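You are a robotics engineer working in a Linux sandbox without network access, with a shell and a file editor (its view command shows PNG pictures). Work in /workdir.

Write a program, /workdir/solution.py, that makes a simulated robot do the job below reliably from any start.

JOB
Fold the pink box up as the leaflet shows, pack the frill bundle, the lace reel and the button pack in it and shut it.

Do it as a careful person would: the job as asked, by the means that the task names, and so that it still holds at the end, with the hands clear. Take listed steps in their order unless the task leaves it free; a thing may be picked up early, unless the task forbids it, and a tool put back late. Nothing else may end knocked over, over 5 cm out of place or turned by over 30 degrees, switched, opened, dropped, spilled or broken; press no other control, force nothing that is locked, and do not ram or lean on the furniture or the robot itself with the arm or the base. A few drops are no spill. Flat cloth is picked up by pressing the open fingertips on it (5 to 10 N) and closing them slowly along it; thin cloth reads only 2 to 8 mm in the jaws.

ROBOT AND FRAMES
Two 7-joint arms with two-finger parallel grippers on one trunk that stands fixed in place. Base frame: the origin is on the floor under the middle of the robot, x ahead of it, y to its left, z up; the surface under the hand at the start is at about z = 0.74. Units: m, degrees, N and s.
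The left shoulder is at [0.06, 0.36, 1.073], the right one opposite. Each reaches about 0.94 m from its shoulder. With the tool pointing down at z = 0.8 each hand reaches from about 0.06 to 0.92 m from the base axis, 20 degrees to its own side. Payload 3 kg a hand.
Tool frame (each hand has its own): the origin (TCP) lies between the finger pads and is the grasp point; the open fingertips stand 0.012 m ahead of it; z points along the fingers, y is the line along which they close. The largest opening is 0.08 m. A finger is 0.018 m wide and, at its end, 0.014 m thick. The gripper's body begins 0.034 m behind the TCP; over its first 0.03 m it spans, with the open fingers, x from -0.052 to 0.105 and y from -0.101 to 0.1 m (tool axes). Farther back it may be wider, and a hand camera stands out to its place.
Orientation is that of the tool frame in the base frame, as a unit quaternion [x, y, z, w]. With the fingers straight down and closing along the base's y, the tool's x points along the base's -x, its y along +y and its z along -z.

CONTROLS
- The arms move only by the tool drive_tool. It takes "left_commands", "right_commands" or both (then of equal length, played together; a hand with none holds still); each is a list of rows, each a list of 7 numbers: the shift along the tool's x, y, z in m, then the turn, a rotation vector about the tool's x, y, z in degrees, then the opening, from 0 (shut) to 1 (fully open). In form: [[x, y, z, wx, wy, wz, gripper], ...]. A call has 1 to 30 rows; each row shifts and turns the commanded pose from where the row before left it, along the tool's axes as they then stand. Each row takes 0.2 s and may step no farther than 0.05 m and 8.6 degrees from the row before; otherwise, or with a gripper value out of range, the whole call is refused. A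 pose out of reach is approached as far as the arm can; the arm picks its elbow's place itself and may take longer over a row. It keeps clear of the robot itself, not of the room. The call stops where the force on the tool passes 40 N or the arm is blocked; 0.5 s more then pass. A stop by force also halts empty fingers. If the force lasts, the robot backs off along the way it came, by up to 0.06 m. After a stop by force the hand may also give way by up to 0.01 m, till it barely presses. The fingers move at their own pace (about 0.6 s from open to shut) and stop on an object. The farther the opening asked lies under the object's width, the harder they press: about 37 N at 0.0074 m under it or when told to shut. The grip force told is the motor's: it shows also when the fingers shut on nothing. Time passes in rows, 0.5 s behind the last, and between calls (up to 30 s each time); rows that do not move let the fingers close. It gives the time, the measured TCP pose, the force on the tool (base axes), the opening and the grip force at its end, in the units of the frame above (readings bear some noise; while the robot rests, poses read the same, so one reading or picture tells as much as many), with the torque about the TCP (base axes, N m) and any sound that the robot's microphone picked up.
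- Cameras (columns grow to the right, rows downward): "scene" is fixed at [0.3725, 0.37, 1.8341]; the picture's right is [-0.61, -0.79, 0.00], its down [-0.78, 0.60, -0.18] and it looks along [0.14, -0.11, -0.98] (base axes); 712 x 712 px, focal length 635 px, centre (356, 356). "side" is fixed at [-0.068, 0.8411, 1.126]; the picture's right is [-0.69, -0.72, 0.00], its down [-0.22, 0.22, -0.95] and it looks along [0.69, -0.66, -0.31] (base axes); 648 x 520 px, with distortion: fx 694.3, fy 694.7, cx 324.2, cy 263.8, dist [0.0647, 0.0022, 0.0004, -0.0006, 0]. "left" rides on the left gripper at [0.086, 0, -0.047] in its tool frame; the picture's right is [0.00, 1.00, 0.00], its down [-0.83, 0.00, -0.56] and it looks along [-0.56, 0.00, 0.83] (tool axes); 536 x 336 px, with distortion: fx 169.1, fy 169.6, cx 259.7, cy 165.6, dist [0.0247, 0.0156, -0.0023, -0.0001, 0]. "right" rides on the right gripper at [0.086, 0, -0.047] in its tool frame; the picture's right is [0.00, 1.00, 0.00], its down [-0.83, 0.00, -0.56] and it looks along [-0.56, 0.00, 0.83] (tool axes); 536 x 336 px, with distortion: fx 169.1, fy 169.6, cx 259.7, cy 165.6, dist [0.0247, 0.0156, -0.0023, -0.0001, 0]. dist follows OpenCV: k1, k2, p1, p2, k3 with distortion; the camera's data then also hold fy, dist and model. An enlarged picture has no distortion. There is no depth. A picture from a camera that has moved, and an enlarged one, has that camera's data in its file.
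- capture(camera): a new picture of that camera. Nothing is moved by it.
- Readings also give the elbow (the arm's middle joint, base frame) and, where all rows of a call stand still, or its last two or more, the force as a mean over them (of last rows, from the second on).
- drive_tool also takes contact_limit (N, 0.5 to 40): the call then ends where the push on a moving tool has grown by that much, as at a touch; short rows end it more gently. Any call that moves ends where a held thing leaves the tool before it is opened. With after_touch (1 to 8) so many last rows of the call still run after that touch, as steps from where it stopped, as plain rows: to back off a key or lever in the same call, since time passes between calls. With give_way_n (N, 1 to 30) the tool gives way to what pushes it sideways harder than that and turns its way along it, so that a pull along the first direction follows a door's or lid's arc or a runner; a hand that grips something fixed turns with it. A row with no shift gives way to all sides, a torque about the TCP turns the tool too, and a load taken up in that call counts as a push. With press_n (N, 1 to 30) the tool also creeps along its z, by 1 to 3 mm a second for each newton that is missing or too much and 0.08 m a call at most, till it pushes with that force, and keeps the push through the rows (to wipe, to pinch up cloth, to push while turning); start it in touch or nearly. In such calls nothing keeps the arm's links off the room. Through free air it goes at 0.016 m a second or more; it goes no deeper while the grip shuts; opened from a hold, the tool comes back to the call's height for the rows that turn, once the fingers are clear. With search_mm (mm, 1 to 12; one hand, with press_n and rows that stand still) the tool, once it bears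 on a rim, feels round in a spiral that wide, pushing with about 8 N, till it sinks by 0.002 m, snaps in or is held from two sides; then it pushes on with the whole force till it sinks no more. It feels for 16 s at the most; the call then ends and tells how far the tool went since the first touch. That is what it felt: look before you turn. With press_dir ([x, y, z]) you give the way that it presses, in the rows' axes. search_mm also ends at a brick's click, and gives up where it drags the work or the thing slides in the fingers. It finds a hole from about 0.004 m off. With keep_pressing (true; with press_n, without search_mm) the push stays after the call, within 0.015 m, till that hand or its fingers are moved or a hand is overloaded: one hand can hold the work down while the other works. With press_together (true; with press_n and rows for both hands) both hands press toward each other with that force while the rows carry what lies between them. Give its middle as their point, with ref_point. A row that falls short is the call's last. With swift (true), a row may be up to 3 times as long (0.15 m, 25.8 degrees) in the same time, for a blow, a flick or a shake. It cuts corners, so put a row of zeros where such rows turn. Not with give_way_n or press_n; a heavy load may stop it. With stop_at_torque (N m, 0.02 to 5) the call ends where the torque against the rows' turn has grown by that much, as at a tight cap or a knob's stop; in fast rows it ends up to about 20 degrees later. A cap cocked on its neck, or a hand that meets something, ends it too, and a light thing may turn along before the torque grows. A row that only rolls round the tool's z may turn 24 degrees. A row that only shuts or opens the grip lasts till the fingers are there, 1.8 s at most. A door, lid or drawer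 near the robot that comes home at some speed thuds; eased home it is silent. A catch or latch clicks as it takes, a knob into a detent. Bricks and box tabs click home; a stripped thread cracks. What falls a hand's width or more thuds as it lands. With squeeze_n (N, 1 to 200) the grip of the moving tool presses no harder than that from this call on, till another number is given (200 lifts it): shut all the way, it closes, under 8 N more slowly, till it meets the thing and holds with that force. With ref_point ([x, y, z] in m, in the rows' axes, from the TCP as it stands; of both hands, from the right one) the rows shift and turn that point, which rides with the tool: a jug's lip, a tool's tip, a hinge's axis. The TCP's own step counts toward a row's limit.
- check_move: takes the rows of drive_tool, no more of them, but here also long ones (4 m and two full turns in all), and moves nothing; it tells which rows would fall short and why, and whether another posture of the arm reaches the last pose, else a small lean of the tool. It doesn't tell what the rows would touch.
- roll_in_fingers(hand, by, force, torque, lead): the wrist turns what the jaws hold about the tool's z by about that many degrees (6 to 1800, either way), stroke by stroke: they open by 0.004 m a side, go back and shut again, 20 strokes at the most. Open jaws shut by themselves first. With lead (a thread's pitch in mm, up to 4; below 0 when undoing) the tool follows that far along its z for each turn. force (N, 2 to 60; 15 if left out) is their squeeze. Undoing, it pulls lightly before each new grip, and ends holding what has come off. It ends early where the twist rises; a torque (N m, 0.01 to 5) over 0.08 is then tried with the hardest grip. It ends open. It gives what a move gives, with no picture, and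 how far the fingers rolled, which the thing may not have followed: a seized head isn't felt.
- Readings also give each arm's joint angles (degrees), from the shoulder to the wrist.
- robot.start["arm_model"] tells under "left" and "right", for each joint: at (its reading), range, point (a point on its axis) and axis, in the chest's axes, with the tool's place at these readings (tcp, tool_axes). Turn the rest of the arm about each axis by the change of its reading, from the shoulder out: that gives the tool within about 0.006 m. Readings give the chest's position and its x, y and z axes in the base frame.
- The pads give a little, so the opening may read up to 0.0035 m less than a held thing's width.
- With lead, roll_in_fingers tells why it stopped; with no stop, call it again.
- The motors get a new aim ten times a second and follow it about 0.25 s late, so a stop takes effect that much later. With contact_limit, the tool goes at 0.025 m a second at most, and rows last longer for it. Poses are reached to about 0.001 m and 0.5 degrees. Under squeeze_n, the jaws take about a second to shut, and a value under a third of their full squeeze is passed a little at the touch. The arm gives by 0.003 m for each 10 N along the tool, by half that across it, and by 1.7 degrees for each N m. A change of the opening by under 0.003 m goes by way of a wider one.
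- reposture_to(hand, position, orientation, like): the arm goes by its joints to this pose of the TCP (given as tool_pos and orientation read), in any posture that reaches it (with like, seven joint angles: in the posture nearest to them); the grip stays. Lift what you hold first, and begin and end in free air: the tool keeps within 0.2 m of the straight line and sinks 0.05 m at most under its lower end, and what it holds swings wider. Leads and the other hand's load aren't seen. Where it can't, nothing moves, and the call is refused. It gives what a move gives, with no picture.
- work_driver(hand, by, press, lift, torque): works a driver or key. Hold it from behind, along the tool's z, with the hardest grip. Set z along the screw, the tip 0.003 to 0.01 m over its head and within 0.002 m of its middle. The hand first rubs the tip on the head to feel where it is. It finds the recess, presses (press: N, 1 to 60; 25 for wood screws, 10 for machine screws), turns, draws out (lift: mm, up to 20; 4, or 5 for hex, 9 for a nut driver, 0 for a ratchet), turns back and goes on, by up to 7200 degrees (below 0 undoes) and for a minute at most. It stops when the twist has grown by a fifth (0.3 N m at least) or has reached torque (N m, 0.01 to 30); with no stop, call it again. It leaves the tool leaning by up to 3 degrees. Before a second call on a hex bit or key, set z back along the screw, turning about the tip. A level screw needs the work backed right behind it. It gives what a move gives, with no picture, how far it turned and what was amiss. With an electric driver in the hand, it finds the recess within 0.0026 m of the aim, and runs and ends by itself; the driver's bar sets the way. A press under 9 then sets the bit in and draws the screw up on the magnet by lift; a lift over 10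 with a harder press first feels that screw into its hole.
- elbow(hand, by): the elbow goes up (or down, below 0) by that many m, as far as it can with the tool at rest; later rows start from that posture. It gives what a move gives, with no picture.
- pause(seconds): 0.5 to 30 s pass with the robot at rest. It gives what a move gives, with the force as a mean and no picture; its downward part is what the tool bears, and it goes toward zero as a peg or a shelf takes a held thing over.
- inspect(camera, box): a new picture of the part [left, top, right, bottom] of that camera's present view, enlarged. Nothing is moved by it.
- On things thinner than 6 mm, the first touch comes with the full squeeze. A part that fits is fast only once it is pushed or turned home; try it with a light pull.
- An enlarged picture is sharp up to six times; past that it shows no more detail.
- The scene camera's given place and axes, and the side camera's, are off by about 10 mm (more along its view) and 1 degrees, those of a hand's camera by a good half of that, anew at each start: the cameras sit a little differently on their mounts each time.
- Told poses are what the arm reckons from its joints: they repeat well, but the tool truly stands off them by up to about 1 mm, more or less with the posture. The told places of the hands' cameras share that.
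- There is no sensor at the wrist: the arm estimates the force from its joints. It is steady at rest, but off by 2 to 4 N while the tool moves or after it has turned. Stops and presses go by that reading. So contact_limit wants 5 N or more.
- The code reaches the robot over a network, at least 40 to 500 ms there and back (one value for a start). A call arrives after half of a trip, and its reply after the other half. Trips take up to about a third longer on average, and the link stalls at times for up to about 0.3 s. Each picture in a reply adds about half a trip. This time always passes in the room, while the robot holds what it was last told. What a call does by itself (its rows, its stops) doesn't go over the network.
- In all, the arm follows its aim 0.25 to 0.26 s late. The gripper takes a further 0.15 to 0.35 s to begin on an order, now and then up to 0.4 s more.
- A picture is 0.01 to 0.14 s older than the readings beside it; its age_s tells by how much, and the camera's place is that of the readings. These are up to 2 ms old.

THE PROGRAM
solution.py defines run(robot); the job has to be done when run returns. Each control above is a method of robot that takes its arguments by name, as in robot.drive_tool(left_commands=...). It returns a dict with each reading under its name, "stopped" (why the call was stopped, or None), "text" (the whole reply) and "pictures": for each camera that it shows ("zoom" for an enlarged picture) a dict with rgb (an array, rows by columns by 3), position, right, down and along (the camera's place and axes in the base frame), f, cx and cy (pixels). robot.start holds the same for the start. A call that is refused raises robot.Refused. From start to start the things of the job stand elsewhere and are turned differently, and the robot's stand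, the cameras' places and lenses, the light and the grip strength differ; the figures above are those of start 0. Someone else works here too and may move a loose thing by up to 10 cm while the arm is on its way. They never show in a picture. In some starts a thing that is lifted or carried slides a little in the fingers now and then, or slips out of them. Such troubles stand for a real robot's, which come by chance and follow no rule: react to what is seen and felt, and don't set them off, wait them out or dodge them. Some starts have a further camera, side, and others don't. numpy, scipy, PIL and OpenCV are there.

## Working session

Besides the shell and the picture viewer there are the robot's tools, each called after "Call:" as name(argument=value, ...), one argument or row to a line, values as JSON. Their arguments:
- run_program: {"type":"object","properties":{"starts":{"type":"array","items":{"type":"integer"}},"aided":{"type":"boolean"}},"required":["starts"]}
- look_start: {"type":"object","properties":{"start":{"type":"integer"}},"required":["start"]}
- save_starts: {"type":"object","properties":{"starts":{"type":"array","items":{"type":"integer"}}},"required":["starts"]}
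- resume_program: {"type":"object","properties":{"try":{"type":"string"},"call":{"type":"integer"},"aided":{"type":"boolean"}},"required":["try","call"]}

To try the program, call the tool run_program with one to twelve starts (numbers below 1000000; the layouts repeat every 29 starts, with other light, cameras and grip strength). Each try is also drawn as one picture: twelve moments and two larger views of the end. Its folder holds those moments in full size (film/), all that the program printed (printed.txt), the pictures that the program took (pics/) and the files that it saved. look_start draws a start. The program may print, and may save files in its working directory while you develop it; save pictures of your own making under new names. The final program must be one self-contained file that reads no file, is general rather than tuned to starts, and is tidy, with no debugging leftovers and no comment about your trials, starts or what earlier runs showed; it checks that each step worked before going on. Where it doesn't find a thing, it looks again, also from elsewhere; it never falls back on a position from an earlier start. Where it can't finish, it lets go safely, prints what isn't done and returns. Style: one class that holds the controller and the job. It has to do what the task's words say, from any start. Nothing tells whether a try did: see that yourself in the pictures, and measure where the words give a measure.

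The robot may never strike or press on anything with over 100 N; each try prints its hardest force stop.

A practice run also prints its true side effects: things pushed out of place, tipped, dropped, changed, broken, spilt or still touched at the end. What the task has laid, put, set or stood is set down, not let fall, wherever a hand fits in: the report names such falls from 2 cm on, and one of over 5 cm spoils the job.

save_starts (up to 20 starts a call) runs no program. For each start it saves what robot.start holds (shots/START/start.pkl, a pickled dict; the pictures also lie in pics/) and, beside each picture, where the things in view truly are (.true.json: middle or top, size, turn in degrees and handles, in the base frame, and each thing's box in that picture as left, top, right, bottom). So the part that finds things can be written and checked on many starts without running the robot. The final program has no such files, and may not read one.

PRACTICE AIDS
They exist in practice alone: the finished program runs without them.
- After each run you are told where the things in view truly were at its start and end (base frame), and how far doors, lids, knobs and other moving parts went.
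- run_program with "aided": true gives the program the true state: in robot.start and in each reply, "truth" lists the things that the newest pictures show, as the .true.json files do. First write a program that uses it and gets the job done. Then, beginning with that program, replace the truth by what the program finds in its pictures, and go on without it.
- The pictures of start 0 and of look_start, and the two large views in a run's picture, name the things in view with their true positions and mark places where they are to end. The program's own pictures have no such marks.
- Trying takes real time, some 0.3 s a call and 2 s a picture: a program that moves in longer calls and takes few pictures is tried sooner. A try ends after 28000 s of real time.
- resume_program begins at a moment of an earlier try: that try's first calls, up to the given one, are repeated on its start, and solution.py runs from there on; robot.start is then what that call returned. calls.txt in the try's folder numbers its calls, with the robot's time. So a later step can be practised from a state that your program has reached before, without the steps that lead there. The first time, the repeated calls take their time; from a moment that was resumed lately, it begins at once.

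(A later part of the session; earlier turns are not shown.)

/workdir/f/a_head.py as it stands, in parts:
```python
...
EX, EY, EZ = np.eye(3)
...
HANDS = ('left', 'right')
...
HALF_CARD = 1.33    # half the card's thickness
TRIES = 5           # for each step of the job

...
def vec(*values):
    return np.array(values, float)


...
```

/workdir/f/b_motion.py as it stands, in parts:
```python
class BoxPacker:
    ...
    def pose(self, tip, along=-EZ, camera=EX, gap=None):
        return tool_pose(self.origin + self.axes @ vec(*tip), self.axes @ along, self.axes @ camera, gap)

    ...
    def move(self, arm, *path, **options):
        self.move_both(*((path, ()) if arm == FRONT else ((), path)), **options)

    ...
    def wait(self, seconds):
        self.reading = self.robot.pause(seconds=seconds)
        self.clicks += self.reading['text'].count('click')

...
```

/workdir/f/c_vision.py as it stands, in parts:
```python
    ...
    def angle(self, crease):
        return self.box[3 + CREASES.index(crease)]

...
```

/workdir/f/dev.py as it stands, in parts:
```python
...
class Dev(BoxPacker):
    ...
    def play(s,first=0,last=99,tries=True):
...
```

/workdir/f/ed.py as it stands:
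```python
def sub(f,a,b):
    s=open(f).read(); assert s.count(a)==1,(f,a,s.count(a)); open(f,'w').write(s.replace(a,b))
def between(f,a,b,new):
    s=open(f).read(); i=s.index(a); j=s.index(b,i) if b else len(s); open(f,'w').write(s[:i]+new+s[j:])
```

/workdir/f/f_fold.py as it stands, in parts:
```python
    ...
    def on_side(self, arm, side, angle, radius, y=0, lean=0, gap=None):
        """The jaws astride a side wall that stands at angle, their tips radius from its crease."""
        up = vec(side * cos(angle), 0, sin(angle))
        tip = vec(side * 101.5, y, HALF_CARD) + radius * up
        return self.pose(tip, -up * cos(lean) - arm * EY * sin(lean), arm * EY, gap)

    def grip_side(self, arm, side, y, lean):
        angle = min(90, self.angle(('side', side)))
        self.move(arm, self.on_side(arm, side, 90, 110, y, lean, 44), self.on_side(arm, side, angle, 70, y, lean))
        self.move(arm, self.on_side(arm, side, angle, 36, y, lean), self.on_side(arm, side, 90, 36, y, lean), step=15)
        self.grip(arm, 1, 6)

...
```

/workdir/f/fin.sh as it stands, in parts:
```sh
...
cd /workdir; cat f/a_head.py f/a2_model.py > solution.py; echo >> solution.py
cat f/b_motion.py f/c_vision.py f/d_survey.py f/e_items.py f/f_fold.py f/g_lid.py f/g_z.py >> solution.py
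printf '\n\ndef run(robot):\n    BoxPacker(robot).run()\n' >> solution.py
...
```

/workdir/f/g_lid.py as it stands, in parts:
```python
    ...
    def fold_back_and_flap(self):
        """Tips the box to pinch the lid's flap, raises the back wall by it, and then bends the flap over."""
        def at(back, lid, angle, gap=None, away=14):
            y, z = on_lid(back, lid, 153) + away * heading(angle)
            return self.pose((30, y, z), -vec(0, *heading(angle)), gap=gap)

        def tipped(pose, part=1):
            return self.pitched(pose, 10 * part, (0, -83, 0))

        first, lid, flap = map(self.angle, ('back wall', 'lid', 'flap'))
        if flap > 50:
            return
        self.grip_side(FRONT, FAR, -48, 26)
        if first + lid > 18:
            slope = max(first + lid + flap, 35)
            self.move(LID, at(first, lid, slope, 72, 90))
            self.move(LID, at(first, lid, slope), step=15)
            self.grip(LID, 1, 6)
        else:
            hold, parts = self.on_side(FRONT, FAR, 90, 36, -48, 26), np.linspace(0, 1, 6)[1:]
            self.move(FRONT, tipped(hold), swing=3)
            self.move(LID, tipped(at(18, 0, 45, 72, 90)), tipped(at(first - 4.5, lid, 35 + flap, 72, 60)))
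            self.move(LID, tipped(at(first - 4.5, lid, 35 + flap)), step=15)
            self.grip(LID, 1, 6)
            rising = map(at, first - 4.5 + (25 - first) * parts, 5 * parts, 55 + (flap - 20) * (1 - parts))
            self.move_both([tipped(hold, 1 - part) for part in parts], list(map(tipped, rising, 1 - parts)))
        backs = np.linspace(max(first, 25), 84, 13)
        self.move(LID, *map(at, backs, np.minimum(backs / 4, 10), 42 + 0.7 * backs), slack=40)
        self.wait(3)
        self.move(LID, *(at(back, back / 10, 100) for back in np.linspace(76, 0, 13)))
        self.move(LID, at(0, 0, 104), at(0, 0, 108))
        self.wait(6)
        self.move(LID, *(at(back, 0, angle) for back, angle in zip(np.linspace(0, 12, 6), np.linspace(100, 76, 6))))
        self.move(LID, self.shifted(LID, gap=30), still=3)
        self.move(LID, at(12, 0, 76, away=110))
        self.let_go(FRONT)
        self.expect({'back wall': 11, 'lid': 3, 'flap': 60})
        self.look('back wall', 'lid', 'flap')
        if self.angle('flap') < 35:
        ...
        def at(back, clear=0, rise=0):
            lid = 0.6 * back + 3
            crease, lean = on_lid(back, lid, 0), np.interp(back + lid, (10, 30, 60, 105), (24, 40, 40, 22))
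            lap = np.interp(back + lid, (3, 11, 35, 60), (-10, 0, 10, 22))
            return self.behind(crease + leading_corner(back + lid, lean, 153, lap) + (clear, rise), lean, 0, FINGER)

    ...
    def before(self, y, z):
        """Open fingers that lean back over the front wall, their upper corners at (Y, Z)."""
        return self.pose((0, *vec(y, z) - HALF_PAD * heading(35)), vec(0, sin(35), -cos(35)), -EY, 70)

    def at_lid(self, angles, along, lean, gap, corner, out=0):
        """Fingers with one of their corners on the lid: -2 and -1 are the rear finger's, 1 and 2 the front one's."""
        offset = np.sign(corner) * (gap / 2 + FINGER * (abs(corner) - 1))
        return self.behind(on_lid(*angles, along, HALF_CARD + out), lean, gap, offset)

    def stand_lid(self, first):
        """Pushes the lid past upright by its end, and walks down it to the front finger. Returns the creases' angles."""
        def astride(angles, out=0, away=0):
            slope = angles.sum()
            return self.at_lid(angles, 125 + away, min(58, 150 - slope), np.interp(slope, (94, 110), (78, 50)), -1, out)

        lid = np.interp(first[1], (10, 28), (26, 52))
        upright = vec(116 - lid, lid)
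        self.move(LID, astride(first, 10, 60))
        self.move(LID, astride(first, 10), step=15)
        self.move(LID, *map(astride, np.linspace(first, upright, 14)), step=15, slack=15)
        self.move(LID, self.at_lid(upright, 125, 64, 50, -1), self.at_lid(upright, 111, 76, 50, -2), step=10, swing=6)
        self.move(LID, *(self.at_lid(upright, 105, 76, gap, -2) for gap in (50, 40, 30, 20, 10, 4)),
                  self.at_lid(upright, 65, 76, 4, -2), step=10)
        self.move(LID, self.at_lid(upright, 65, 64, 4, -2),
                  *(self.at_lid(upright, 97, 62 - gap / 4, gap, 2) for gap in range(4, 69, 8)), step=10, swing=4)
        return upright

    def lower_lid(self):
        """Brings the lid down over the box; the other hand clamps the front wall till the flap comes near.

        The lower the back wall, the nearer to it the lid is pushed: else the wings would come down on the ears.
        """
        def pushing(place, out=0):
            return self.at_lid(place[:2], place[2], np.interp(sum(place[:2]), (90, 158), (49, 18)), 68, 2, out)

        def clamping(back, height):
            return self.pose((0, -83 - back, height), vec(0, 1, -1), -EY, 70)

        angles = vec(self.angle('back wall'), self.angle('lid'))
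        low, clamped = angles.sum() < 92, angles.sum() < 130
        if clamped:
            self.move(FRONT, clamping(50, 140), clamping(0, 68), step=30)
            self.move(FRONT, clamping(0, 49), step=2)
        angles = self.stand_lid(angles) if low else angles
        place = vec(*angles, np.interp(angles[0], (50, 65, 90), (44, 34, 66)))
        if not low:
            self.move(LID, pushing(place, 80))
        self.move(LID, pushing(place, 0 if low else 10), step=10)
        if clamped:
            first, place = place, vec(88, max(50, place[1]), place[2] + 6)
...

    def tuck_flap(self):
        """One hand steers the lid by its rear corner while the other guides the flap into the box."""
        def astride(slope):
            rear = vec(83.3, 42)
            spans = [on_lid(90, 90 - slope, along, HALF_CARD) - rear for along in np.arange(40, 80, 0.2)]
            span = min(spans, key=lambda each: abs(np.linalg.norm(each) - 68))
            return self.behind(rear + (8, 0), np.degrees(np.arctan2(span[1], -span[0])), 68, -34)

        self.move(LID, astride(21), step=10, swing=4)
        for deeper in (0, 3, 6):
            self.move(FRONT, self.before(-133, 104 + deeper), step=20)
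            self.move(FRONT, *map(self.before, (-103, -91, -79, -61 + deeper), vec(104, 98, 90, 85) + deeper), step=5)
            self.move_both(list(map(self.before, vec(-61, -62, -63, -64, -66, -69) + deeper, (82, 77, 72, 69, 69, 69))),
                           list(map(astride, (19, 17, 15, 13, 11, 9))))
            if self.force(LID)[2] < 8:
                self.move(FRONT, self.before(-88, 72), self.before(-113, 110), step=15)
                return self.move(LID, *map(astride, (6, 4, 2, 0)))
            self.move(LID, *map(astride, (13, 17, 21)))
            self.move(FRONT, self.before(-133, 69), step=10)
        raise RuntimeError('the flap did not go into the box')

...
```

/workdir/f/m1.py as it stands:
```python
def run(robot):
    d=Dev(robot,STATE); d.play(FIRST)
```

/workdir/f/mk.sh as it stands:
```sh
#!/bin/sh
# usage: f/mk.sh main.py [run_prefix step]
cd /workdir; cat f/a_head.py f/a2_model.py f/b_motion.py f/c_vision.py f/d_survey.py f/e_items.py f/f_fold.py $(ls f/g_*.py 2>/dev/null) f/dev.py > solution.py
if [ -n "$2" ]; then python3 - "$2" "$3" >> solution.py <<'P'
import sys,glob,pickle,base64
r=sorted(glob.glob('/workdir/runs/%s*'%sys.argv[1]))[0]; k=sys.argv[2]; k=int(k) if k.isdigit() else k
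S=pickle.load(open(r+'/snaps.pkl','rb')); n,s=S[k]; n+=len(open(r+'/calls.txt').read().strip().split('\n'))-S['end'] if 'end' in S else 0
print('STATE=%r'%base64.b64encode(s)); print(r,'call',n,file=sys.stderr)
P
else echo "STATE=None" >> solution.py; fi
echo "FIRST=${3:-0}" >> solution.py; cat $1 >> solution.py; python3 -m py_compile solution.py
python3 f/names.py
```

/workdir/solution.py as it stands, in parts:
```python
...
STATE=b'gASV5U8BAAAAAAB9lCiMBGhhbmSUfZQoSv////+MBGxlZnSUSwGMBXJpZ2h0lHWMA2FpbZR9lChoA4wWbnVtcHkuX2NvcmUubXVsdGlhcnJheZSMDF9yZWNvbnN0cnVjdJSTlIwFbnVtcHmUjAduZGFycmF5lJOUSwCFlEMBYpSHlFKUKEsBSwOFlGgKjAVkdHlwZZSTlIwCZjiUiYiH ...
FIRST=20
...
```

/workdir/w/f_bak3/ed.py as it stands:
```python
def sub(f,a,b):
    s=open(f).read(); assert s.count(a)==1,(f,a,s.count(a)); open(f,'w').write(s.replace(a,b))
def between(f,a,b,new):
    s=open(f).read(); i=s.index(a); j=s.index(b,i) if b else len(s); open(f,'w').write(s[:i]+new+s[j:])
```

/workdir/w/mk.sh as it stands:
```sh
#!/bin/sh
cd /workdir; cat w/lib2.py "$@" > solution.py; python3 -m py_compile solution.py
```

Call:
resume_program(
  try="107_start79",
  call=457,
  aided=true,
)

```text
start 79: the program ran to its end; ended at 1031 s after 46 calls; force stops 0; side effects: none; picture: runs/113_start79/film.png
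truly, at the start (base frame, m): pink box middle [0.508, 0.06, 0.741], turned -173.0 degrees; frill bundle middle [0.563, 0.357, 0.75], turned 154.0 degrees; pink box inside top [0.508, 0.058, 0.743], turned -173.0 degrees; lace reel middle [0.699, -0.279, 0.75], turned -126.0 degrees; button pack middle [0.554, -0.369, 0.75], turned 131.0 degrees; pink box lid flap middle [0.548, -0.248, 0.741], turned to 0.0 degrees (shut 90.0, open 0.0); pink box lid middle [0.535, -0.15, 0.741], turned to 0.0 degrees (shut 90.0, open 0.0); pink box right lid wing middle [0.419, -0.168, 0.741], turned to 0.0 degrees (shut 90.0, open 0.0); pink box left lid wing middle [0.652, -0.138, 0.741], turned to 0.0 degrees (shut 90.0, open 0.0); pink box back wall middle [0.522, -0.048, 0.741], turned to -0.0 degrees (shut 90.0, open 0.0); pink box right back ear middle [0.395, -0.064, 0.741], turned to 0.0 degrees (shut 90.0, open 0.0); pink box wall top middle [0.49, 0.197, 0.741], turned to -0.0 degrees (shut 90.0, open 0.0); pink box inner wall middle [0.486, 0.226, 0.741], turned to -0.0 degrees (shut 90.0, open 0.0); pink box left front ear middle [0.621, 0.183, 0.741], turned to -0.0 degrees (shut 90.0, open 0.0); pink box front wall middle [0.494, 0.167, 0.741], turned to -0.0 degrees (shut 90.0, open 0.0); pink box left back ear middle [0.649, -0.03, 0.741], turned to 0.0 degrees (shut 90.0, open 0.0)
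truly, at the end (base frame, m): pink box middle [0.48, 0.037, 0.741], turned -180.0 degrees; frill bundle middle [0.508, 0.055, 0.753], turned 0.0 degrees; lace reel middle [0.504, -0.008, 0.753], turned 140.0 degrees; button pack middle [0.431, 0.004, 0.753], turned 90.0 degrees; pink box wall top middle [0.479, 0.116, 0.795], turned to 80.1 degrees (shut 90.0, open 0.0); pink box lid flap middle [0.479, 0.107, 0.777], turned to 88.6 degrees (shut 90.0, open 0.0); pink box front wall middle [0.479, 0.119, 0.768], turned to 89.5 degrees (shut 90.0, open 0.0); pink box inner wall middle [0.479, 0.112, 0.77], turned to 99.0 degrees (shut 90.0, open 0.0); pink box left front ear middle [0.552, 0.116, 0.768], turned to 89.6 degrees (shut 90.0, open 0.0); pink box lid middle [0.48, 0.03, 0.797], turned to 90.9 degrees (shut 90.0, open 0.0); pink box left lid wing middle [0.577, 0.034, 0.776], turned to 89.7 degrees (shut 90.0, open 0.0); pink box right lid wing middle [0.382, 0.033, 0.776], turned to 88.0 degrees (shut 90.0, open 0.0); pink box left side middle [0.581, 0.038, 0.768], turned to 89.5 degrees (shut 90.0, open 0.0); pink box right side middle [0.378, 0.036, 0.768], turned to 89.3 degrees (shut 90.0, open 0.0); pink box back wall middle [0.48, -0.046, 0.768], turned to 87.5 degrees (shut 90.0, open 0.0); pink box left back ear middle [0.553, -0.041, 0.768], turned to 89.4 degrees (shut 90.0, open 0.0)
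truly, parts that move: pink box lid flap turns from 90 (shut) to 0 (open) degrees: 0 at the start, 0 to 122.4 on the way, 88.6 at the end; pink box lid turns from 90 (shut) to 0 (open) degrees: 0 at the start, 0 to 90.9 on the way, 90.9 at the end; pink box right lid wing turns from 90 (shut) to 0 (open) degrees: 0 at the start, 0 to 88.1 on the way, 88 at the end; pink box left lid wing turns from 90 (shut) to 0 (open) degrees: 0 at the start, 0 to 89.8 on the way, 89.7 at the end; pink box back wall turns from 90 (shut) to 0 (open) degrees: -0 at the start, -0 to 90.5 on the way, 87.5 at the end; pink box right back ear turns from 90 (shut) to 0 (open) degrees: 0 at the start, 0 to 90.1 on the way, 89.4 at the end; pink box wall top turns from 90 (shut) to 0 (open) degrees: -0 at the start, -0 to 80.1 on the way, 80.1 at the end; pink box inner wall turns from 90 (shut) to 0 (open) degrees: -0 at the start, -0 to 99.1 on the way, 99 at the end
20;   13: F(0,-83,68) F(1,-3,-3) g69.9 L(2,330,230) F(1,-2,-1) g79.9 fw=90 wt=80 iw=99 bw=37 lid=4 fl=61 sF=90 wF=90 eFf=90 eFb=86 sN=89 wN=88 eNb=84 |0,-1 y-0 t0
  14: F(0,-84,54) F(4,-6,14) g70.2 L(2,330,230) F(2,-2,-2) g79.9  |0,-1 y-0 t0
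  15: F(-1,-84,53) F(2,-6,12) g69.9 L(-11,248,183) F(0,2,-1) g79.9  |0,-1 y-0 t0
  16: F(-1,-84,53) F(3,-6,12) g69.9 L(-10,205,141) F(1,2,-1) g79.9  |0,-1 y-0 t0
  17: F(-1,-84,53) F(0,-5,10) g69.9 L(-10,8,182) F(1,2,-1) g50.2 bw=90 lid=25 |0,0 y-0 t0
  18: F(-1,-84,53) F(2,-6,11) g69.9 L(-9,25,193) F(2,1,-2) g50.0  |0,0 y-0 t0
  19: F(-1,-84,53) F(1,-7,8) g69.9 L(-10,51,130) F(-1,3,1) g4.3 eFb=90 eNb=90 |0,0 y-0 t0
  20: F(-1,-84,53) F(1,-7,9) g69.9 L(-10,75,110) F(0,1,0) g68.3  |0,0 y-0 t0
  21: F(-1,-85,52) F(1,-8,9) g69.9 L(-10,94,86) F(1,1,1) g68.3  |0,0 y-0 t0
  22: F(-1,-85,52) F(1,-8,9) g69.9 L(-10,75,82) F(0,4,-0) g67.8 lid=46 |0,0 y-0 t0
  23: F(1,-87,60) F(2,-3,-3) g69.9 L(-10,74,82) F(0,2,1) g68.3  |0,-2 y-0 t0
  24: F(0,-157,99) F(1,-3,-3) g69.9 L(-10,74,82) F(1,1,2) g68.3  |0,-2 y-0 t0
  25: F(0,-157,99) F(1,-4,-1) g69.9 L(-10,59,70) F(1,1,0) g68.3 lid=64 |1,-7 y-0 t0
  26: F(0,-157,99) F(2,-4,-1) g69.9 L(-11,62,60) F(0,0,1) g68.3 lid=62 |1,-7 y-0 t0
  27: F(0,-140,99) F(0,-3,-2) g69.9 L(-10,62,60) F(0,0,1) g68.3  |1,-7 y-0 t0
  28: F(0,-69,79) F(0,-6,-2) g70.2 L(-11,64,62) F(2,4,5) g68.3 lid=59 fl=111 |1,-7 y-0 t0
  29: F(0,-76,62) F(1,-2,-7) g70.2 L(-11,62,62) F(4,7,18) g68.3 lid=66 |0,-8 y0 t0
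  30: F(0,-76,64) F(1,-3,-2) g69.9 L(-10,63,61) F(1,1,2) g68.3 bw=88 lid=64 fl=91 |1,-8 y-0 t0
  31: F(0,-140,64) F(2,-3,-2) g69.9 L(-10,63,61) F(1,1,1) g68.3 fl=64 |1,-8 y-0 t0
  32: F(0,-140,101) F(1,-3,-3) g69.9 L(-10,63,61) F(0,0,2) g68.3  |1,-8 y-0 t0
  33: F(0,-66,83) F(0,-5,-2) g69.9 L(-10,63,61) F(1,4,2) g68.0 fl=121 |1,-8 y-0 t0
  34: F(-1,-74,63) F(1,-6,-4) g69.9 L(-10,60,56) F(1,3,5) g68.3 lid=74 |0,-8 y-0 t0
  35: F(0,-120,105) F(0,-3,-2) g69.9 L(-10,61,55) F(-1,1,2) g68.3 fl=97 |0,-7 y-0 t0
  36: F(0,-120,105) F(0,-3,-3) g69.9 L(-10,59,50) F(0,2,3) g68.3 lid=88 fl=92 |0,-8 y-0 t0
t 1030.2 calls 46 91 fl=89 |-1,-0 y-0 t0
```

```bash
cd /workdir/f; cat > e.py <<'E'
from ed import *
sub('g_lid.py',"""            rising = map(at, first - 4.5 + (25 - first) * parts, 5 * parts, 55 + (flap - 20) * (1 - parts))
""","""            rising = (at(first - 4.5 + (25 - first) * part, 5 * part, 45 + (flap - 10) * (1 - part), away=14 + 4 * part)
                      for part in parts)
""")
sub('g_lid.py',"""        self.move(LID, *map(at, backs, np.minimum(backs / 4, 10), 42 + 0.7 * backs), slack=40)
        self.wait(3)
        self.move(LID, *(at(back, back / 10, 100) for back in np.linspace(76, 0, 13)))
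""","""        for part in np.array_split(backs, 5):
            self.move(LID, *(at(back, 5, np.interp(back, (25, 40, 84), (45, 48, 90)), away=20) for back in part), slack=40)
        self.wait(3)
        self.move(LID, *(at(back, back / 10, 100, away=14 + back / 16) for back in np.linspace(76, 0, 13)))
""")
E
python3 e.py; cat > m3.py <<'E'
class Split(Dev):
    def take(s,camera):
        v=super().take(camera)
        if camera in HANDS and OLD: v['position']=vec(*s.robot.last['pictures'][camera]['position'])*1000
        return v
    def grip(s,arm,*a,**k):
        super().grip(arm,*a,**k)
        if arm==LID: s.verbose=True
    def let_go(s,arm):
        s.verbose=False; super().let_go(arm)
OLD=True
def run(robot):
    d=Split(robot,STATE); d.play(FIRST,FIRST+1,False)
E
cd ..; f/mk.sh f/m3.py 107_start70 11
```

```text
/workdir/runs/107_start70 call 228
```

Call:
resume_program(
  try="107_start70",
  call=228,
  aided=true,
)

```text
start 70: the program ran to its end; ended at 488 s after 36 calls; force stops 0; side effects: none; picture: runs/114_start70/film.png
truly, at the start (base frame, m): pink box middle [0.527, 0.117, 0.741], turned -179.0 degrees; frill bundle middle [0.369, 0.333, 0.75], turned -104.0 degrees; pink box inside top [0.527, 0.115, 0.743], turned -179.0 degrees; lace reel middle [0.513, -0.315, 0.75], turned 19.0 degrees; button pack middle [0.411, -0.267, 0.75], turned -13.0 degrees; pink box inner wall middle [0.524, 0.284, 0.741], turned to -0.0 degrees (shut 90.0, open 0.0); pink box wall top middle [0.524, 0.255, 0.741], turned to -0.0 degrees (shut 90.0, open 0.0); pink box left front ear middle [0.653, 0.227, 0.741], turned to -0.0 degrees (shut 90.0, open 0.0); pink box front wall middle [0.525, 0.225, 0.741], turned to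 -0.0 degrees (shut 90.0, open 0.0); pink box left lid wing middle [0.649, -0.095, 0.741], turned to 0.0 degrees (shut 90.0, open 0.0); pink box lid flap middle [0.533, -0.193, 0.741], turned to 0.0 degrees (shut 90.0, open 0.0); pink box left side middle [0.655, 0.119, 0.741], turned to 0.0 degrees (shut 90.0, open 0.0); pink box right front ear middle [0.397, 0.222, 0.741], turned to -0.0 degrees (shut 90.0, open 0.0); box leaflet middle [0.803, 0.022, 0.873], turned -88.0 degrees; pink box lid middle [0.531, -0.094, 0.741], turned to 0.0 degrees (shut 90.0, open 0.0); yellow t-shirt middle [0.722, -0.444, 0.748], its own corners (two of the hem, then the upper outer ends) [[0.788, -0.323, 0.742], [0.781, -0.324, 0.756], [0.859, -0.424, 0.749], [0.868, -0.435, 0.75]], the middle of its top edge [0.626, -0.346, 0.763], 32% lying open
truly, at the end (base frame, m): pink box middle [0.481, 0.202, 0.741], turned 180.0 degrees; frill bundle middle [0.429, 0.394, 0.75], turned -179.0 degrees; pink box inside top [0.481, 0.2, 0.743], turned 180.0 degrees; lace reel middle [0.519, -0.38, 0.75], turned 19.0 degrees; button pack middle [0.431, -0.396, 0.75], turned 91.0 degrees; pink box lid flap middle [0.48, -0.089, 0.799], turned to 61.4 degrees (shut 90.0, open 0.0); pink box wall top middle [0.482, 0.28, 0.795], turned to 80.7 degrees (shut 90.0, open 0.0); pink box lid middle [0.48, -0.008, 0.763], turned to 5.4 degrees (shut 90.0, open 0.0); pink box front wall middle [0.482, 0.283, 0.768], turned to 89.5 degrees (shut 90.0, open 0.0); pink box inner wall middle [0.482, 0.276, 0.77], turned to 98.4 degrees (shut 90.0, open 0.0); pink box left front ear middle [0.554, 0.28, 0.768], turned to 89.6 degrees (shut 90.0, open 0.0); pink box right lid wing middle [0.363, -0.01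, 0.764], turned to 0.3 degrees (shut 90.0, open 0.0); pink box left lid wing middle [0.598, -0.011, 0.763], turned to 0.2 degrees (shut 90.0, open 0.0); pink box back wall middle [0.481, 0.094, 0.744], turned to 6.2 degrees (shut 90.0, open 0.0); pink box right back ear middle [0.408, 0.119, 0.769], turned to 81.0 degrees (shut 90.0, open 0.0); pink box left back ear middle [0.553, 0.119, 0.768], turned to 81.9 degrees (shut 90.0, open 0.0)
truly, parts that move: pink box inner wall turns from 90 (shut) to 0 (open) degrees: -0 at the start, -0 to 98.5 on the way, 98.4 at the end; pink box wall top turns from 90 (shut) to 0 (open) degrees: -0 at the start, -0 to 80.7 on the way, 80.7 at the end; pink box left front ear turns from 90 (shut) to 0 (open) degrees: -0 at the start, -0 to 89.6 on the way, 89.6 at the end; pink box front wall turns from 90 (shut) to 0 (open) degrees: -0 at the start, -0 to 89.5 on the way, 89.5 at the end; pink box left lid wing turns from 90 (shut) to 0 (open) degrees: 0 at the start, 0 to 0.2 on the way, 0.2 at the end; pink box lid flap turns from 90 (shut) to 0 (open) degrees: 0 at the start, -2.2 to 106.6 on the way, 61.4 at the end; pink box left side turns from 90 (shut) to 0 (open) degrees: 0 at the start, 0 to 90 on the way, 90 at the end; pink box right front ear turns from 90 (shut) to 0 (open) degrees: -0 at the start, -0 to -0 on the way, -0 at the end
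11;   19: F(-102,-48,39) F(4,5,1) g2.7 L(30,282,98) F(-3,-2,-5) g2.7 fw=90 wt=81 iw=98 bw=13 lid=9 fl=20 sF=90 eFf=90 eFb=81 sN=90 eNb=81 |1,1 y0 t3
  20: F(-102,-49,39) F(3,3,3) g2.7 L(30,256,144) F(0,1,-4) g2.7 bw=22 lid=13 fl=7 |1,1 y0 t4
  21: F(-102,-50,39) F(3,1,5) g2.7 L(30,216,183) F(-1,2,-5) g2.7 bw=29 lid=24 fl=0 |1,1 y0 t4
  22: F(-102,-50,39) F(4,2,5) g2.7 L(30,165,212) F(0,5,-3) g2.7 bw=47 lid=22 eFb=87 |1,-0 y0 t4
  23: F(-102,-50,38) F(3,1,4) g2.7 L(31,129,223) F(-2,4,-2) g2.7 bw=58 |1,-0 y-0 t4
  24: F(-102,-50,38) F(2,1,4) g2.7 L(30,90,228) F(0,4,-2) g2.7 bw=69 fl=-2 |-0,-0 y0 t4
  26: F(-101,-48,37) F(3,3,1) g2.7 L(31,285,16) F(0,3,-2) g2.7 bw=-2 lid=2 fl=98 eFb=82 |1,-1 y0 t1
  27: F(-102,-48,37) F(2,4,2) g2.7 L(30,283,15) F(-1,4,-2) g2.7 fl=107 |-0,-1 y0 t1
  29: F(-102,-48,38) F(3,5,3) g2.7 L(30,286,59) F(-3,0,-5) g2.7 bw=7 lid=6 fl=62 |1,-0 y0 t1
  30: F(-102,-48,37) F(2,3,1) g2.7 L(30,286,58) F(-2,1,-4) g29.6  |1,-1 y0 t0
  31: F(-102,-49,37) F(3,3,1) g2.7 L(30,309,151) F(-2,0,-4) g29.6  |1,-1 y0 t0
t 487.8 calls 36  |3,-2 y0 t0
```

```bash
cd /workdir/f; cat > e.py <<'E'
from ed import *
sub('g_lid.py',"""        self.grip_side(FRONT, FAR, -48, 26)
        if first""","""        self.grip_side(FRONT, FAR, -48, 26)
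        hold, parts = self.on_side(FRONT, FAR, 90, 36, -48, 26), np.linspace(0, 1, 6)[1:]
        if first""")
sub('g_lid.py',"""            hold, parts = self.on_side(FRONT, FAR, 90, 36, -48, 26), np.linspace(0, 1, 6)[1:]
            self.move(FRONT, tipped(hold), swing=3)""","""            self.move(FRONT, tipped(hold), swing=3)""")
sub('g_lid.py',"""        backs = np.linspace(max(first, 25), 84, 13)
""","""        self.move(FRONT, tipped(hold, -0.6), swing=2)
        backs = np.linspace(max(first, 25), 84, 13)
""")
E
python3 e.py; cd ..; f/mk.sh f/m3.py 107_start70 11
```

```text
/workdir/runs/107_start70 call 228
```

Call:
resume_program(
  try="107_start70",
  call=228,
  aided=true,
)

```text
start 70: the program ran to its end; ended at 492 s after 38 calls; force stops 0; side effects: none; picture: runs/115_start70/film.png
truly, at the start (base frame, m): pink box middle [0.527, 0.117, 0.741], turned -179.0 degrees; frill bundle middle [0.369, 0.333, 0.75], turned -104.0 degrees; pink box inside top [0.527, 0.115, 0.743], turned -179.0 degrees; lace reel middle [0.513, -0.315, 0.75], turned 19.0 degrees; button pack middle [0.411, -0.267, 0.75], turned -13.0 degrees; pink box inner wall middle [0.524, 0.284, 0.741], turned to -0.0 degrees (shut 90.0, open 0.0); pink box wall top middle [0.524, 0.255, 0.741], turned to -0.0 degrees (shut 90.0, open 0.0); pink box left front ear middle [0.653, 0.227, 0.741], turned to -0.0 degrees (shut 90.0, open 0.0); pink box front wall middle [0.525, 0.225, 0.741], turned to -0.0 degrees (shut 90.0, open 0.0); pink box left lid wing middle [0.649, -0.095, 0.741], turned to 0.0 degrees (shut 90.0, open 0.0); pink box lid flap middle [0.533, -0.193, 0.741], turned to 0.0 degrees (shut 90.0, open 0.0); pink box left side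 middle [0.655, 0.119, 0.741], turned to 0.0 degrees (shut 90.0, open 0.0); pink box right front ear middle [0.397, 0.222, 0.741], turned to -0.0 degrees (shut 90.0, open 0.0); box leaflet middle [0.803, 0.022, 0.873], turned -88.0 degrees; pink box lid middle [0.531, -0.094, 0.741], turned to 0.0 degrees (shut 90.0, open 0.0); yellow t-shirt middle [0.722, -0.444, 0.748], its own corners (two of the hem, then the upper outer ends) [[0.788, -0.323, 0.742], [0.781, -0.324, 0.756], [0.859, -0.424, 0.749], [0.868, -0.435, 0.75]], the middle of its top edge [0.626, -0.346, 0.763], 32% lying open
truly, at the end (base frame, m): pink box middle [0.482, 0.199, 0.741], turned 180.0 degrees; frill bundle middle [0.429, 0.394, 0.75], turned -179.0 degrees; pink box inside top [0.482, 0.197, 0.743], turned 180.0 degrees; lace reel middle [0.519, -0.38, 0.75], turned 19.0 degrees; button pack middle [0.431, -0.396, 0.75], turned 91.0 degrees; pink box lid flap middle [0.482, -0.092, 0.8], turned to 62.0 degrees (shut 90.0, open 0.0); pink box wall top middle [0.482, 0.277, 0.795], turned to 80.6 degrees (shut 90.0, open 0.0); pink box lid middle [0.482, -0.01, 0.765], turned to 0.2 degrees (shut 90.0, open 0.0); pink box front wall middle [0.482, 0.281, 0.768], turned to 89.5 degrees (shut 90.0, open 0.0); pink box inner wall middle [0.482, 0.274, 0.77], turned to 98.5 degrees (shut 90.0, open 0.0); pink box right lid wing middle [0.364, -0.013, 0.766], turned to 0.2 degrees (shut 90.0, open 0.0); pink box left lid wing middle [0.599, -0.014, 0.766], turned to 0.2 degrees (shut 90.0, open 0.0); pink box left front ear middle [0.554, 0.277, 0.768], turned to 89.6 degrees (shut 90.0, open 0.0); pink box back wall middle [0.482, 0.091, 0.746], turned to 10.4 degrees (shut 90.0, open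 0.0); pink box right back ear middle [0.409, 0.116, 0.769], turned to 81.1 degrees (shut 90.0, open 0.0); pink box left back ear middle [0.555, 0.116, 0.768], turned to 82.0 degrees (shut 90.0, open 0.0)
truly, parts that move: pink box inner wall turns from 90 (shut) to 0 (open) degrees: -0 at the start, -0 to 98.5 on the way, 98.5 at the end; pink box wall top turns from 90 (shut) to 0 (open) degrees: -0 at the start, -0 to 80.6 on the way, 80.6 at the end; pink box left front ear turns from 90 (shut) to 0 (open) degrees: -0 at the start, -0 to 89.6 on the way, 89.6 at the end; pink box front wall turns from 90 (shut) to 0 (open) degrees: -0 at the start, -0 to 89.5 on the way, 89.5 at the end; pink box left lid wing turns from 90 (shut) to 0 (open) degrees: 0 at the start, 0 to 0.2 on the way, 0.2 at the end; pink box lid flap turns from 90 (shut) to 0 (open) degrees: 0 at the start, -0.7 to 107.4 on the way, 62 at the end; pink box left side turns from 90 (shut) to 0 (open) degrees: 0 at the start, 0 to 90 on the way, 90 at the end; pink box right front ear turns from 90 (shut) to 0 (open) degrees: -0 at the start, -0 to -0 on the way, -0 at the end
11;   19: F(-101,-47,38) F(5,5,3) g2.7 L(30,281,98) F(-2,-1,-6) g2.7 fw=90 wt=81 iw=98 bw=13 lid=9 fl=20 sF=90 eFf=90 eFb=81 sN=90 eNb=81 |2,1 y-0 t3
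  20: F(-102,-44,36) F(5,4,8) g2.7 L(31,280,98) F(-2,-2,-5) g2.7 bw=17 |1,3 y-0 t1
  21: F(-102,-45,37) F(3,4,9) g2.7 L(30,257,144) F(-2,0,-6) g2.7 bw=26 lid=13 fl=6 |1,4 y-0 t3
  22: F(-102,-45,37) F(4,4,9) g2.7 L(29,216,184) F(-2,2,-6) g2.7 bw=42 fl=1 eFb=86 |1,4 y0 t3
  23: F(-102,-45,37) F(6,3,10) g2.7 L(30,166,212) F(-1,2,-5) g2.4 bw=57 |1,3 y-0 t3
  24: F(-102,-45,37) F(5,3,9) g2.7 L(30,129,222) F(-2,3,-5) g2.7 bw=68 lid=10 eFb=88 |1,3 y-0 t2
  25: F(-102,-46,37) F(4,3,9) g2.7 L(30,91,227) F(-1,3,-5) g2.7 bw=79 |1,3 y-0 t3
  27: F(-103,-47,36) F(3,2,8) g2.7 L(31,286,16) F(1,6,-2) g2.4 bw=0 lid=0 fl=99 eFb=82 |-0,0 y-0 t0
  28: F(-103,-47,36) F(2,2,6) g2.7 L(31,284,14) F(0,8,-2) g2.4 fl=107 |-0,0 y-0 t0
  30: F(-103,-47,36) F(3,1,7) g2.7 L(30,286,59) F(-1,1,-4) g2.7 bw=12 fl=63 |-0,0 y-0 t0
  31: F(-102,-47,36) F(3,2,8) g2.7 L(30,287,58) F(-2,1,-4) g29.6  |-0,1 y-0 t0
  32: F(-102,-46,36) F(2,2,7) g2.7 L(31,309,151) F(-1,1,-4) g29.6  |-0,1 y0 t0
t 491.4 calls 38  |3,-1 y0 t0
```

```bash
cd /workdir/f; cp g_lid.py ../w/g_lid_soft.py; cat > e.py <<'E'
from ed import *
s=open('g_lid.py').read()
a=s.index("    def stand_lid"); b=s.index("    def tuck_flap")
s=s[:a]+'''    def stand_lid(self, first):
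        """Pushes the lid past upright by its end, and walks down it from the rear finger to the front one."""
        def astride(angles, out=0, away=0):
            slope = angles.sum()
            return self.at_lid(angles, 125 + away, min(58, 150 - slope), np.interp(slope, (94, 110), (78, 50)), -1, out)

        self.move(LID, astride(first, 10, 60))
        self.move(LID, astride(first, 10), step=15)
        self.move(LID, *map(astride, np.linspace(first, UPRIGHT, 14)), step=15, slack=15)
        self.move(LID, self.at_lid(UPRIGHT, 125, 64, 50, -1), self.at_lid(UPRIGHT, 111, 76, 50, -2), step=10, swing=6)
        self.move(LID, *(self.at_lid(UPRIGHT, 105, 76, gap, -2) for gap in (50, 40, 30, 20, 10, 4)),
                  self.at_lid(UPRIGHT, 65, 76, 4, -2), step=10)
        self.move(LID, self.at_lid(UPRIGHT, 65, 64, 4, -2),
                  *(self.at_lid(UPRIGHT, 97, 62 - gap / 4, gap, 2) for gap in range(4, 69, 8)), step=10, swing=4)

    def lower_lid(self):
        """Brings the lid down over the box; the other hand clamps the front wall till the flap comes near."""
        def pushing(angles, along=112, out=0):
            return self.at_lid(angles, along, np.interp(sum(angles), (90, 158), (49, 18)), 68, 2, out)

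        def clamping(back, height):
            return self.pose((0, -83 - back, height), vec(0, 1, -1), -EY, 70)

        angles = vec(self.angle('back wall'), self.angle('lid'))
        clamped = angles.sum() < 130
        if clamped:
            self.move(FRONT, clamping(50, 140), clamping(0, 68), step=30)
            self.move(FRONT, clamping(0, 49), step=2)
        if angles.sum() < 92:
            self.stand_lid(angles)
            angles = UPRIGHT
        else:
            self.move(LID, pushing(angles, out=80))
            self.move(LID, pushing(angles, out=10), step=10)
        if clamped:
            self.move(LID, *map(pushing, np.linspace(angles, (90, 52), 10)), step=10, slack=15)
            self.move(FRONT, clamping(4, 60), step=3)
            angles = 90, 52
        self.move(FRONT, self.before(-160, 80), step=35)
        self.move(LID, *map(pushing, np.linspace(angles, (90, 68), 7)), pushing((90, 68), 74), step=10)

'''+s[b:]
open('g_lid.py','w').write(s)
sub('a_head.py',"TRIES = 5 ","UPRIGHT = 90, 26    # the angles of back wall and lid when the lid has just passed upright\nTRIES = 5 ")
E
python3 e.py; cd ..; f/mk.sh f/m2.py 107_start79 20
```

```text
/workdir/runs/107_start79 call 457
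```

Call:
resume_program(
  try="107_start79",
  call=457,
  aided=true,
)

```text
start 79: the program ran to its end; ended at 1020 s after 40 calls; force stops 0; side effects: none; picture: runs/116_start79/film.png
truly, at the start (base frame, m): pink box middle [0.508, 0.06, 0.741], turned -173.0 degrees; frill bundle middle [0.563, 0.357, 0.75], turned 154.0 degrees; pink box inside top [0.508, 0.058, 0.743], turned -173.0 degrees; lace reel middle [0.699, -0.279, 0.75], turned -126.0 degrees; button pack middle [0.554, -0.369, 0.75], turned 131.0 degrees; pink box lid flap middle [0.548, -0.248, 0.741], turned to 0.0 degrees (shut 90.0, open 0.0); pink box lid middle [0.535, -0.15, 0.741], turned to 0.0 degrees (shut 90.0, open 0.0); pink box right lid wing middle [0.419, -0.168, 0.741], turned to 0.0 degrees (shut 90.0, open 0.0); pink box left lid wing middle [0.652, -0.138, 0.741], turned to 0.0 degrees (shut 90.0, open 0.0); pink box back wall middle [0.522, -0.048, 0.741], turned to -0.0 degrees (shut 90.0, open 0.0); pink box right back ear middle [0.395, -0.064, 0.741], turned to 0.0 degrees (shut 90.0, open 0.0); pink box wall top middle [0.49, 0.197, 0.741], turned to -0.0 degrees (shut 90.0, open 0.0); pink box inner wall middle [0.486, 0.226, 0.741], turned to -0.0 degrees (shut 90.0, open 0.0); pink box left front ear middle [0.621, 0.183, 0.741], turned to -0.0 degrees (shut 90.0, open 0.0); pink box front wall middle [0.494, 0.167, 0.741], turned to -0.0 degrees (shut 90.0, open 0.0); pink box left back ear middle [0.649, -0.03, 0.741], turned to 0.0 degrees (shut 90.0, open 0.0)
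truly, at the end (base frame, m): pink box middle [0.479, 0.032, 0.741], turned -179.0 degrees; frill bundle middle [0.508, 0.049, 0.753], turned 1.0 degrees; lace reel middle [0.504, -0.013, 0.753], turned 141.0 degrees; button pack middle [0.431, -0.001, 0.753], turned 91.0 degrees; pink box wall top middle [0.478, 0.11, 0.795], turned to 80.2 degrees (shut 90.0, open 0.0); pink box front wall middle [0.478, 0.114, 0.768], turned to 89.5 degrees (shut 90.0, open 0.0); pink box inner wall middle [0.478, 0.106, 0.77], turned to 98.9 degrees (shut 90.0, open 0.0); pink box lid flap middle [0.478, 0.103, 0.771], turned to 88.6 degrees (shut 90.0, open 0.0); pink box left front ear middle [0.55, 0.111, 0.768], turned to 89.6 degrees (shut 90.0, open 0.0); pink box lid middle [0.479, 0.026, 0.794], turned to 91.4 degrees (shut 90.0, open 0.0); pink box left lid wing middle [0.576, 0.031, 0.773], turned to 89.7 degrees (shut 90.0, open 0.0); pink box right lid wing middle [0.381, 0.028, 0.773], turned to 88.0 degrees (shut 90.0, open 0.0); pink box left side middle [0.581, 0.033, 0.768], turned to 89.7 degrees (shut 90.0, open 0.0); pink box right side middle [0.377, 0.03, 0.768], turned to 89.3 degrees (shut 90.0, open 0.0); pink box back wall middle [0.48, -0.05, 0.768], turned to 89.1 degrees (shut 90.0, open 0.0); pink box left back ear middle [0.553, -0.046, 0.768], turned to 89.6 degrees (shut 90.0, open 0.0)
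truly, parts that move: pink box lid flap turns from 90 (shut) to 0 (open) degrees: 0 at the start, 0 to 109.2 on the way, 88.6 at the end; pink box lid turns from 90 (shut) to 0 (open) degrees: 0 at the start, 0 to 91.4 on the way, 91.4 at the end; pink box right lid wing turns from 90 (shut) to 0 (open) degrees: 0 at the start, 0 to 88.1 on the way, 88 at the end; pink box left lid wing turns from 90 (shut) to 0 (open) degrees: 0 at the start, 0 to 89.8 on the way, 89.7 at the end; pink box back wall turns from 90 (shut) to 0 (open) degrees: -0 at the start, -0 to 90.5 on the way, 89.1 at the end; pink box right back ear turns from 90 (shut) to 0 (open) degrees: 0 at the start, 0 to 90 on the way, 89.6 at the end; pink box wall top turns from 90 (shut) to 0 (open) degrees: -0 at the start, -0 to 80.2 on the way, 80.2 at the end; pink box inner wall turns from 90 (shut) to 0 (open) degrees: -0 at the start, -0 to 99.1 on the way, 98.9 at the end
20;   13: F(0,-83,68) F(2,-3,-4) g69.9 L(3,329,230) F(2,-2,-1) g79.9 fw=90 wt=80 iw=99 bw=37 lid=4 fl=61 sF=90 wF=90 eFf=90 eFb=86 sN=89 wN=88 eNb=84 |0,0 y-0 t0
  14: F(0,-84,54) F(3,-6,14) g70.2 L(3,329,230) F(2,-2,-2) g79.9  |0,0 y-0 t0
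  15: F(0,-84,54) F(3,-5,12) g70.2 L(-11,248,182) F(0,2,-2) g79.9  |0,0 y-0 t0
  16: F(0,-84,54) F(3,-6,12) g70.2 L(-10,205,142) F(1,1,-1) g79.9  |0,0 y-0 t0
  17: F(0,-84,53) F(1,-5,11) g69.9 L(-10,8,182) F(1,3,-2) g50.2 bw=90 lid=25 |0,0 y-0 t0
  18: F(0,-84,53) F(1,-5,9) g69.9 L(-10,25,193) F(1,1,-2) g50.2  |0,0 y-0 t0
  19: F(0,-84,53) F(2,-6,8) g69.9 L(-10,51,129) F(-1,3,-0) g4.6 eFb=90 eNb=90 |0,0 y-0 t0
  20: F(0,-84,53) F(1,-6,9) g69.9 L(-10,75,109) F(1,1,0) g68.3  |0,0 y-0 t0
  21: F(0,-84,53) F(2,-6,10) g69.9 L(-10,38,104) F(0,0,-0) g68.3 lid=51 |0,0 y-0 t0
  22: F(0,-87,60) F(1,-4,-2) g69.9 L(-10,38,104) F(0,0,-0) g68.3  |0,0 y-0 t0
  23: F(0,-167,75) F(1,-3,-4) g69.9 L(-10,38,104) F(0,0,0) g68.3  |0,0 y-0 t0
  24: F(0,-167,75) F(1,-3,-2) g69.9 L(-10,60,69) F(0,0,0) g68.3 lid=68 |0,-1 y0 t0
  25: F(0,-167,75) F(1,-4,-2) g69.9 L(-10,63,60) F(0,0,0) g68.3  |0,-1 y-0 t0
  26: F(1,-141,98) F(-1,-2,-3) g69.9 L(-10,63,60) F(1,1,1) g68.3 lid=65 |0,-1 y-0 t0
  27: F(0,-69,80) F(2,-6,-2) g69.9 L(-10,64,61) F(1,4,2) g68.0 fl=109 |0,-1 y0 t0
  28: F(0,-77,64) F(1,-4,-2) g69.9 L(-10,61,55) F(0,5,4) g68.0 lid=78 fl=104 |0,-1 y0 t0
  29: F(1,-121,105) F(2,-3,-2) g69.9 L(-10,60,55) F(1,2,3) g68.3 fl=97 |0,-1 y0 t0
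  30: F(0,-120,105) F(1,-3,-2) g69.9 L(-10,58,50) F(0,3,2) g68.0 lid=88 fl=92 |0,-3 y0 t0
t 1019.5 calls 40 91 fl=89 |-0,-1 y-1 t0
```

```bash
cd /workdir/f; cat > e.py <<'E'
from ed import *
sub('g_lid.py',"""        backs = np.linspace(max(first, 25), 84, 13)
        for part in np.array_split(backs, 5):
            self.move(LID, *(at(back, 5, np.interp(back, (25, 40, 84), (45, 48, 90)), away=20) for back in part), slack=40)
""","""        self.move(LID, *(at(back, 5, np.interp(back, (25, 40, 84), (45, 48, 90)), away=20)
                         for back in np.linspace(max(first, 25), 84, 13)), slack=40)
""")
sub('g_lid.py','''and then bends the flap over."""''','''and then bends the flap over.

        The box is held down and the lid drawn taut, so that the back wall's crease bends and not the lid's.
        """''')
E
python3 e.py; cd ..; mkdir -p w/f_bak4; cp f/*.py w/f_bak4/; f/mk.sh f/m1.py
```

```text
(no output)
```

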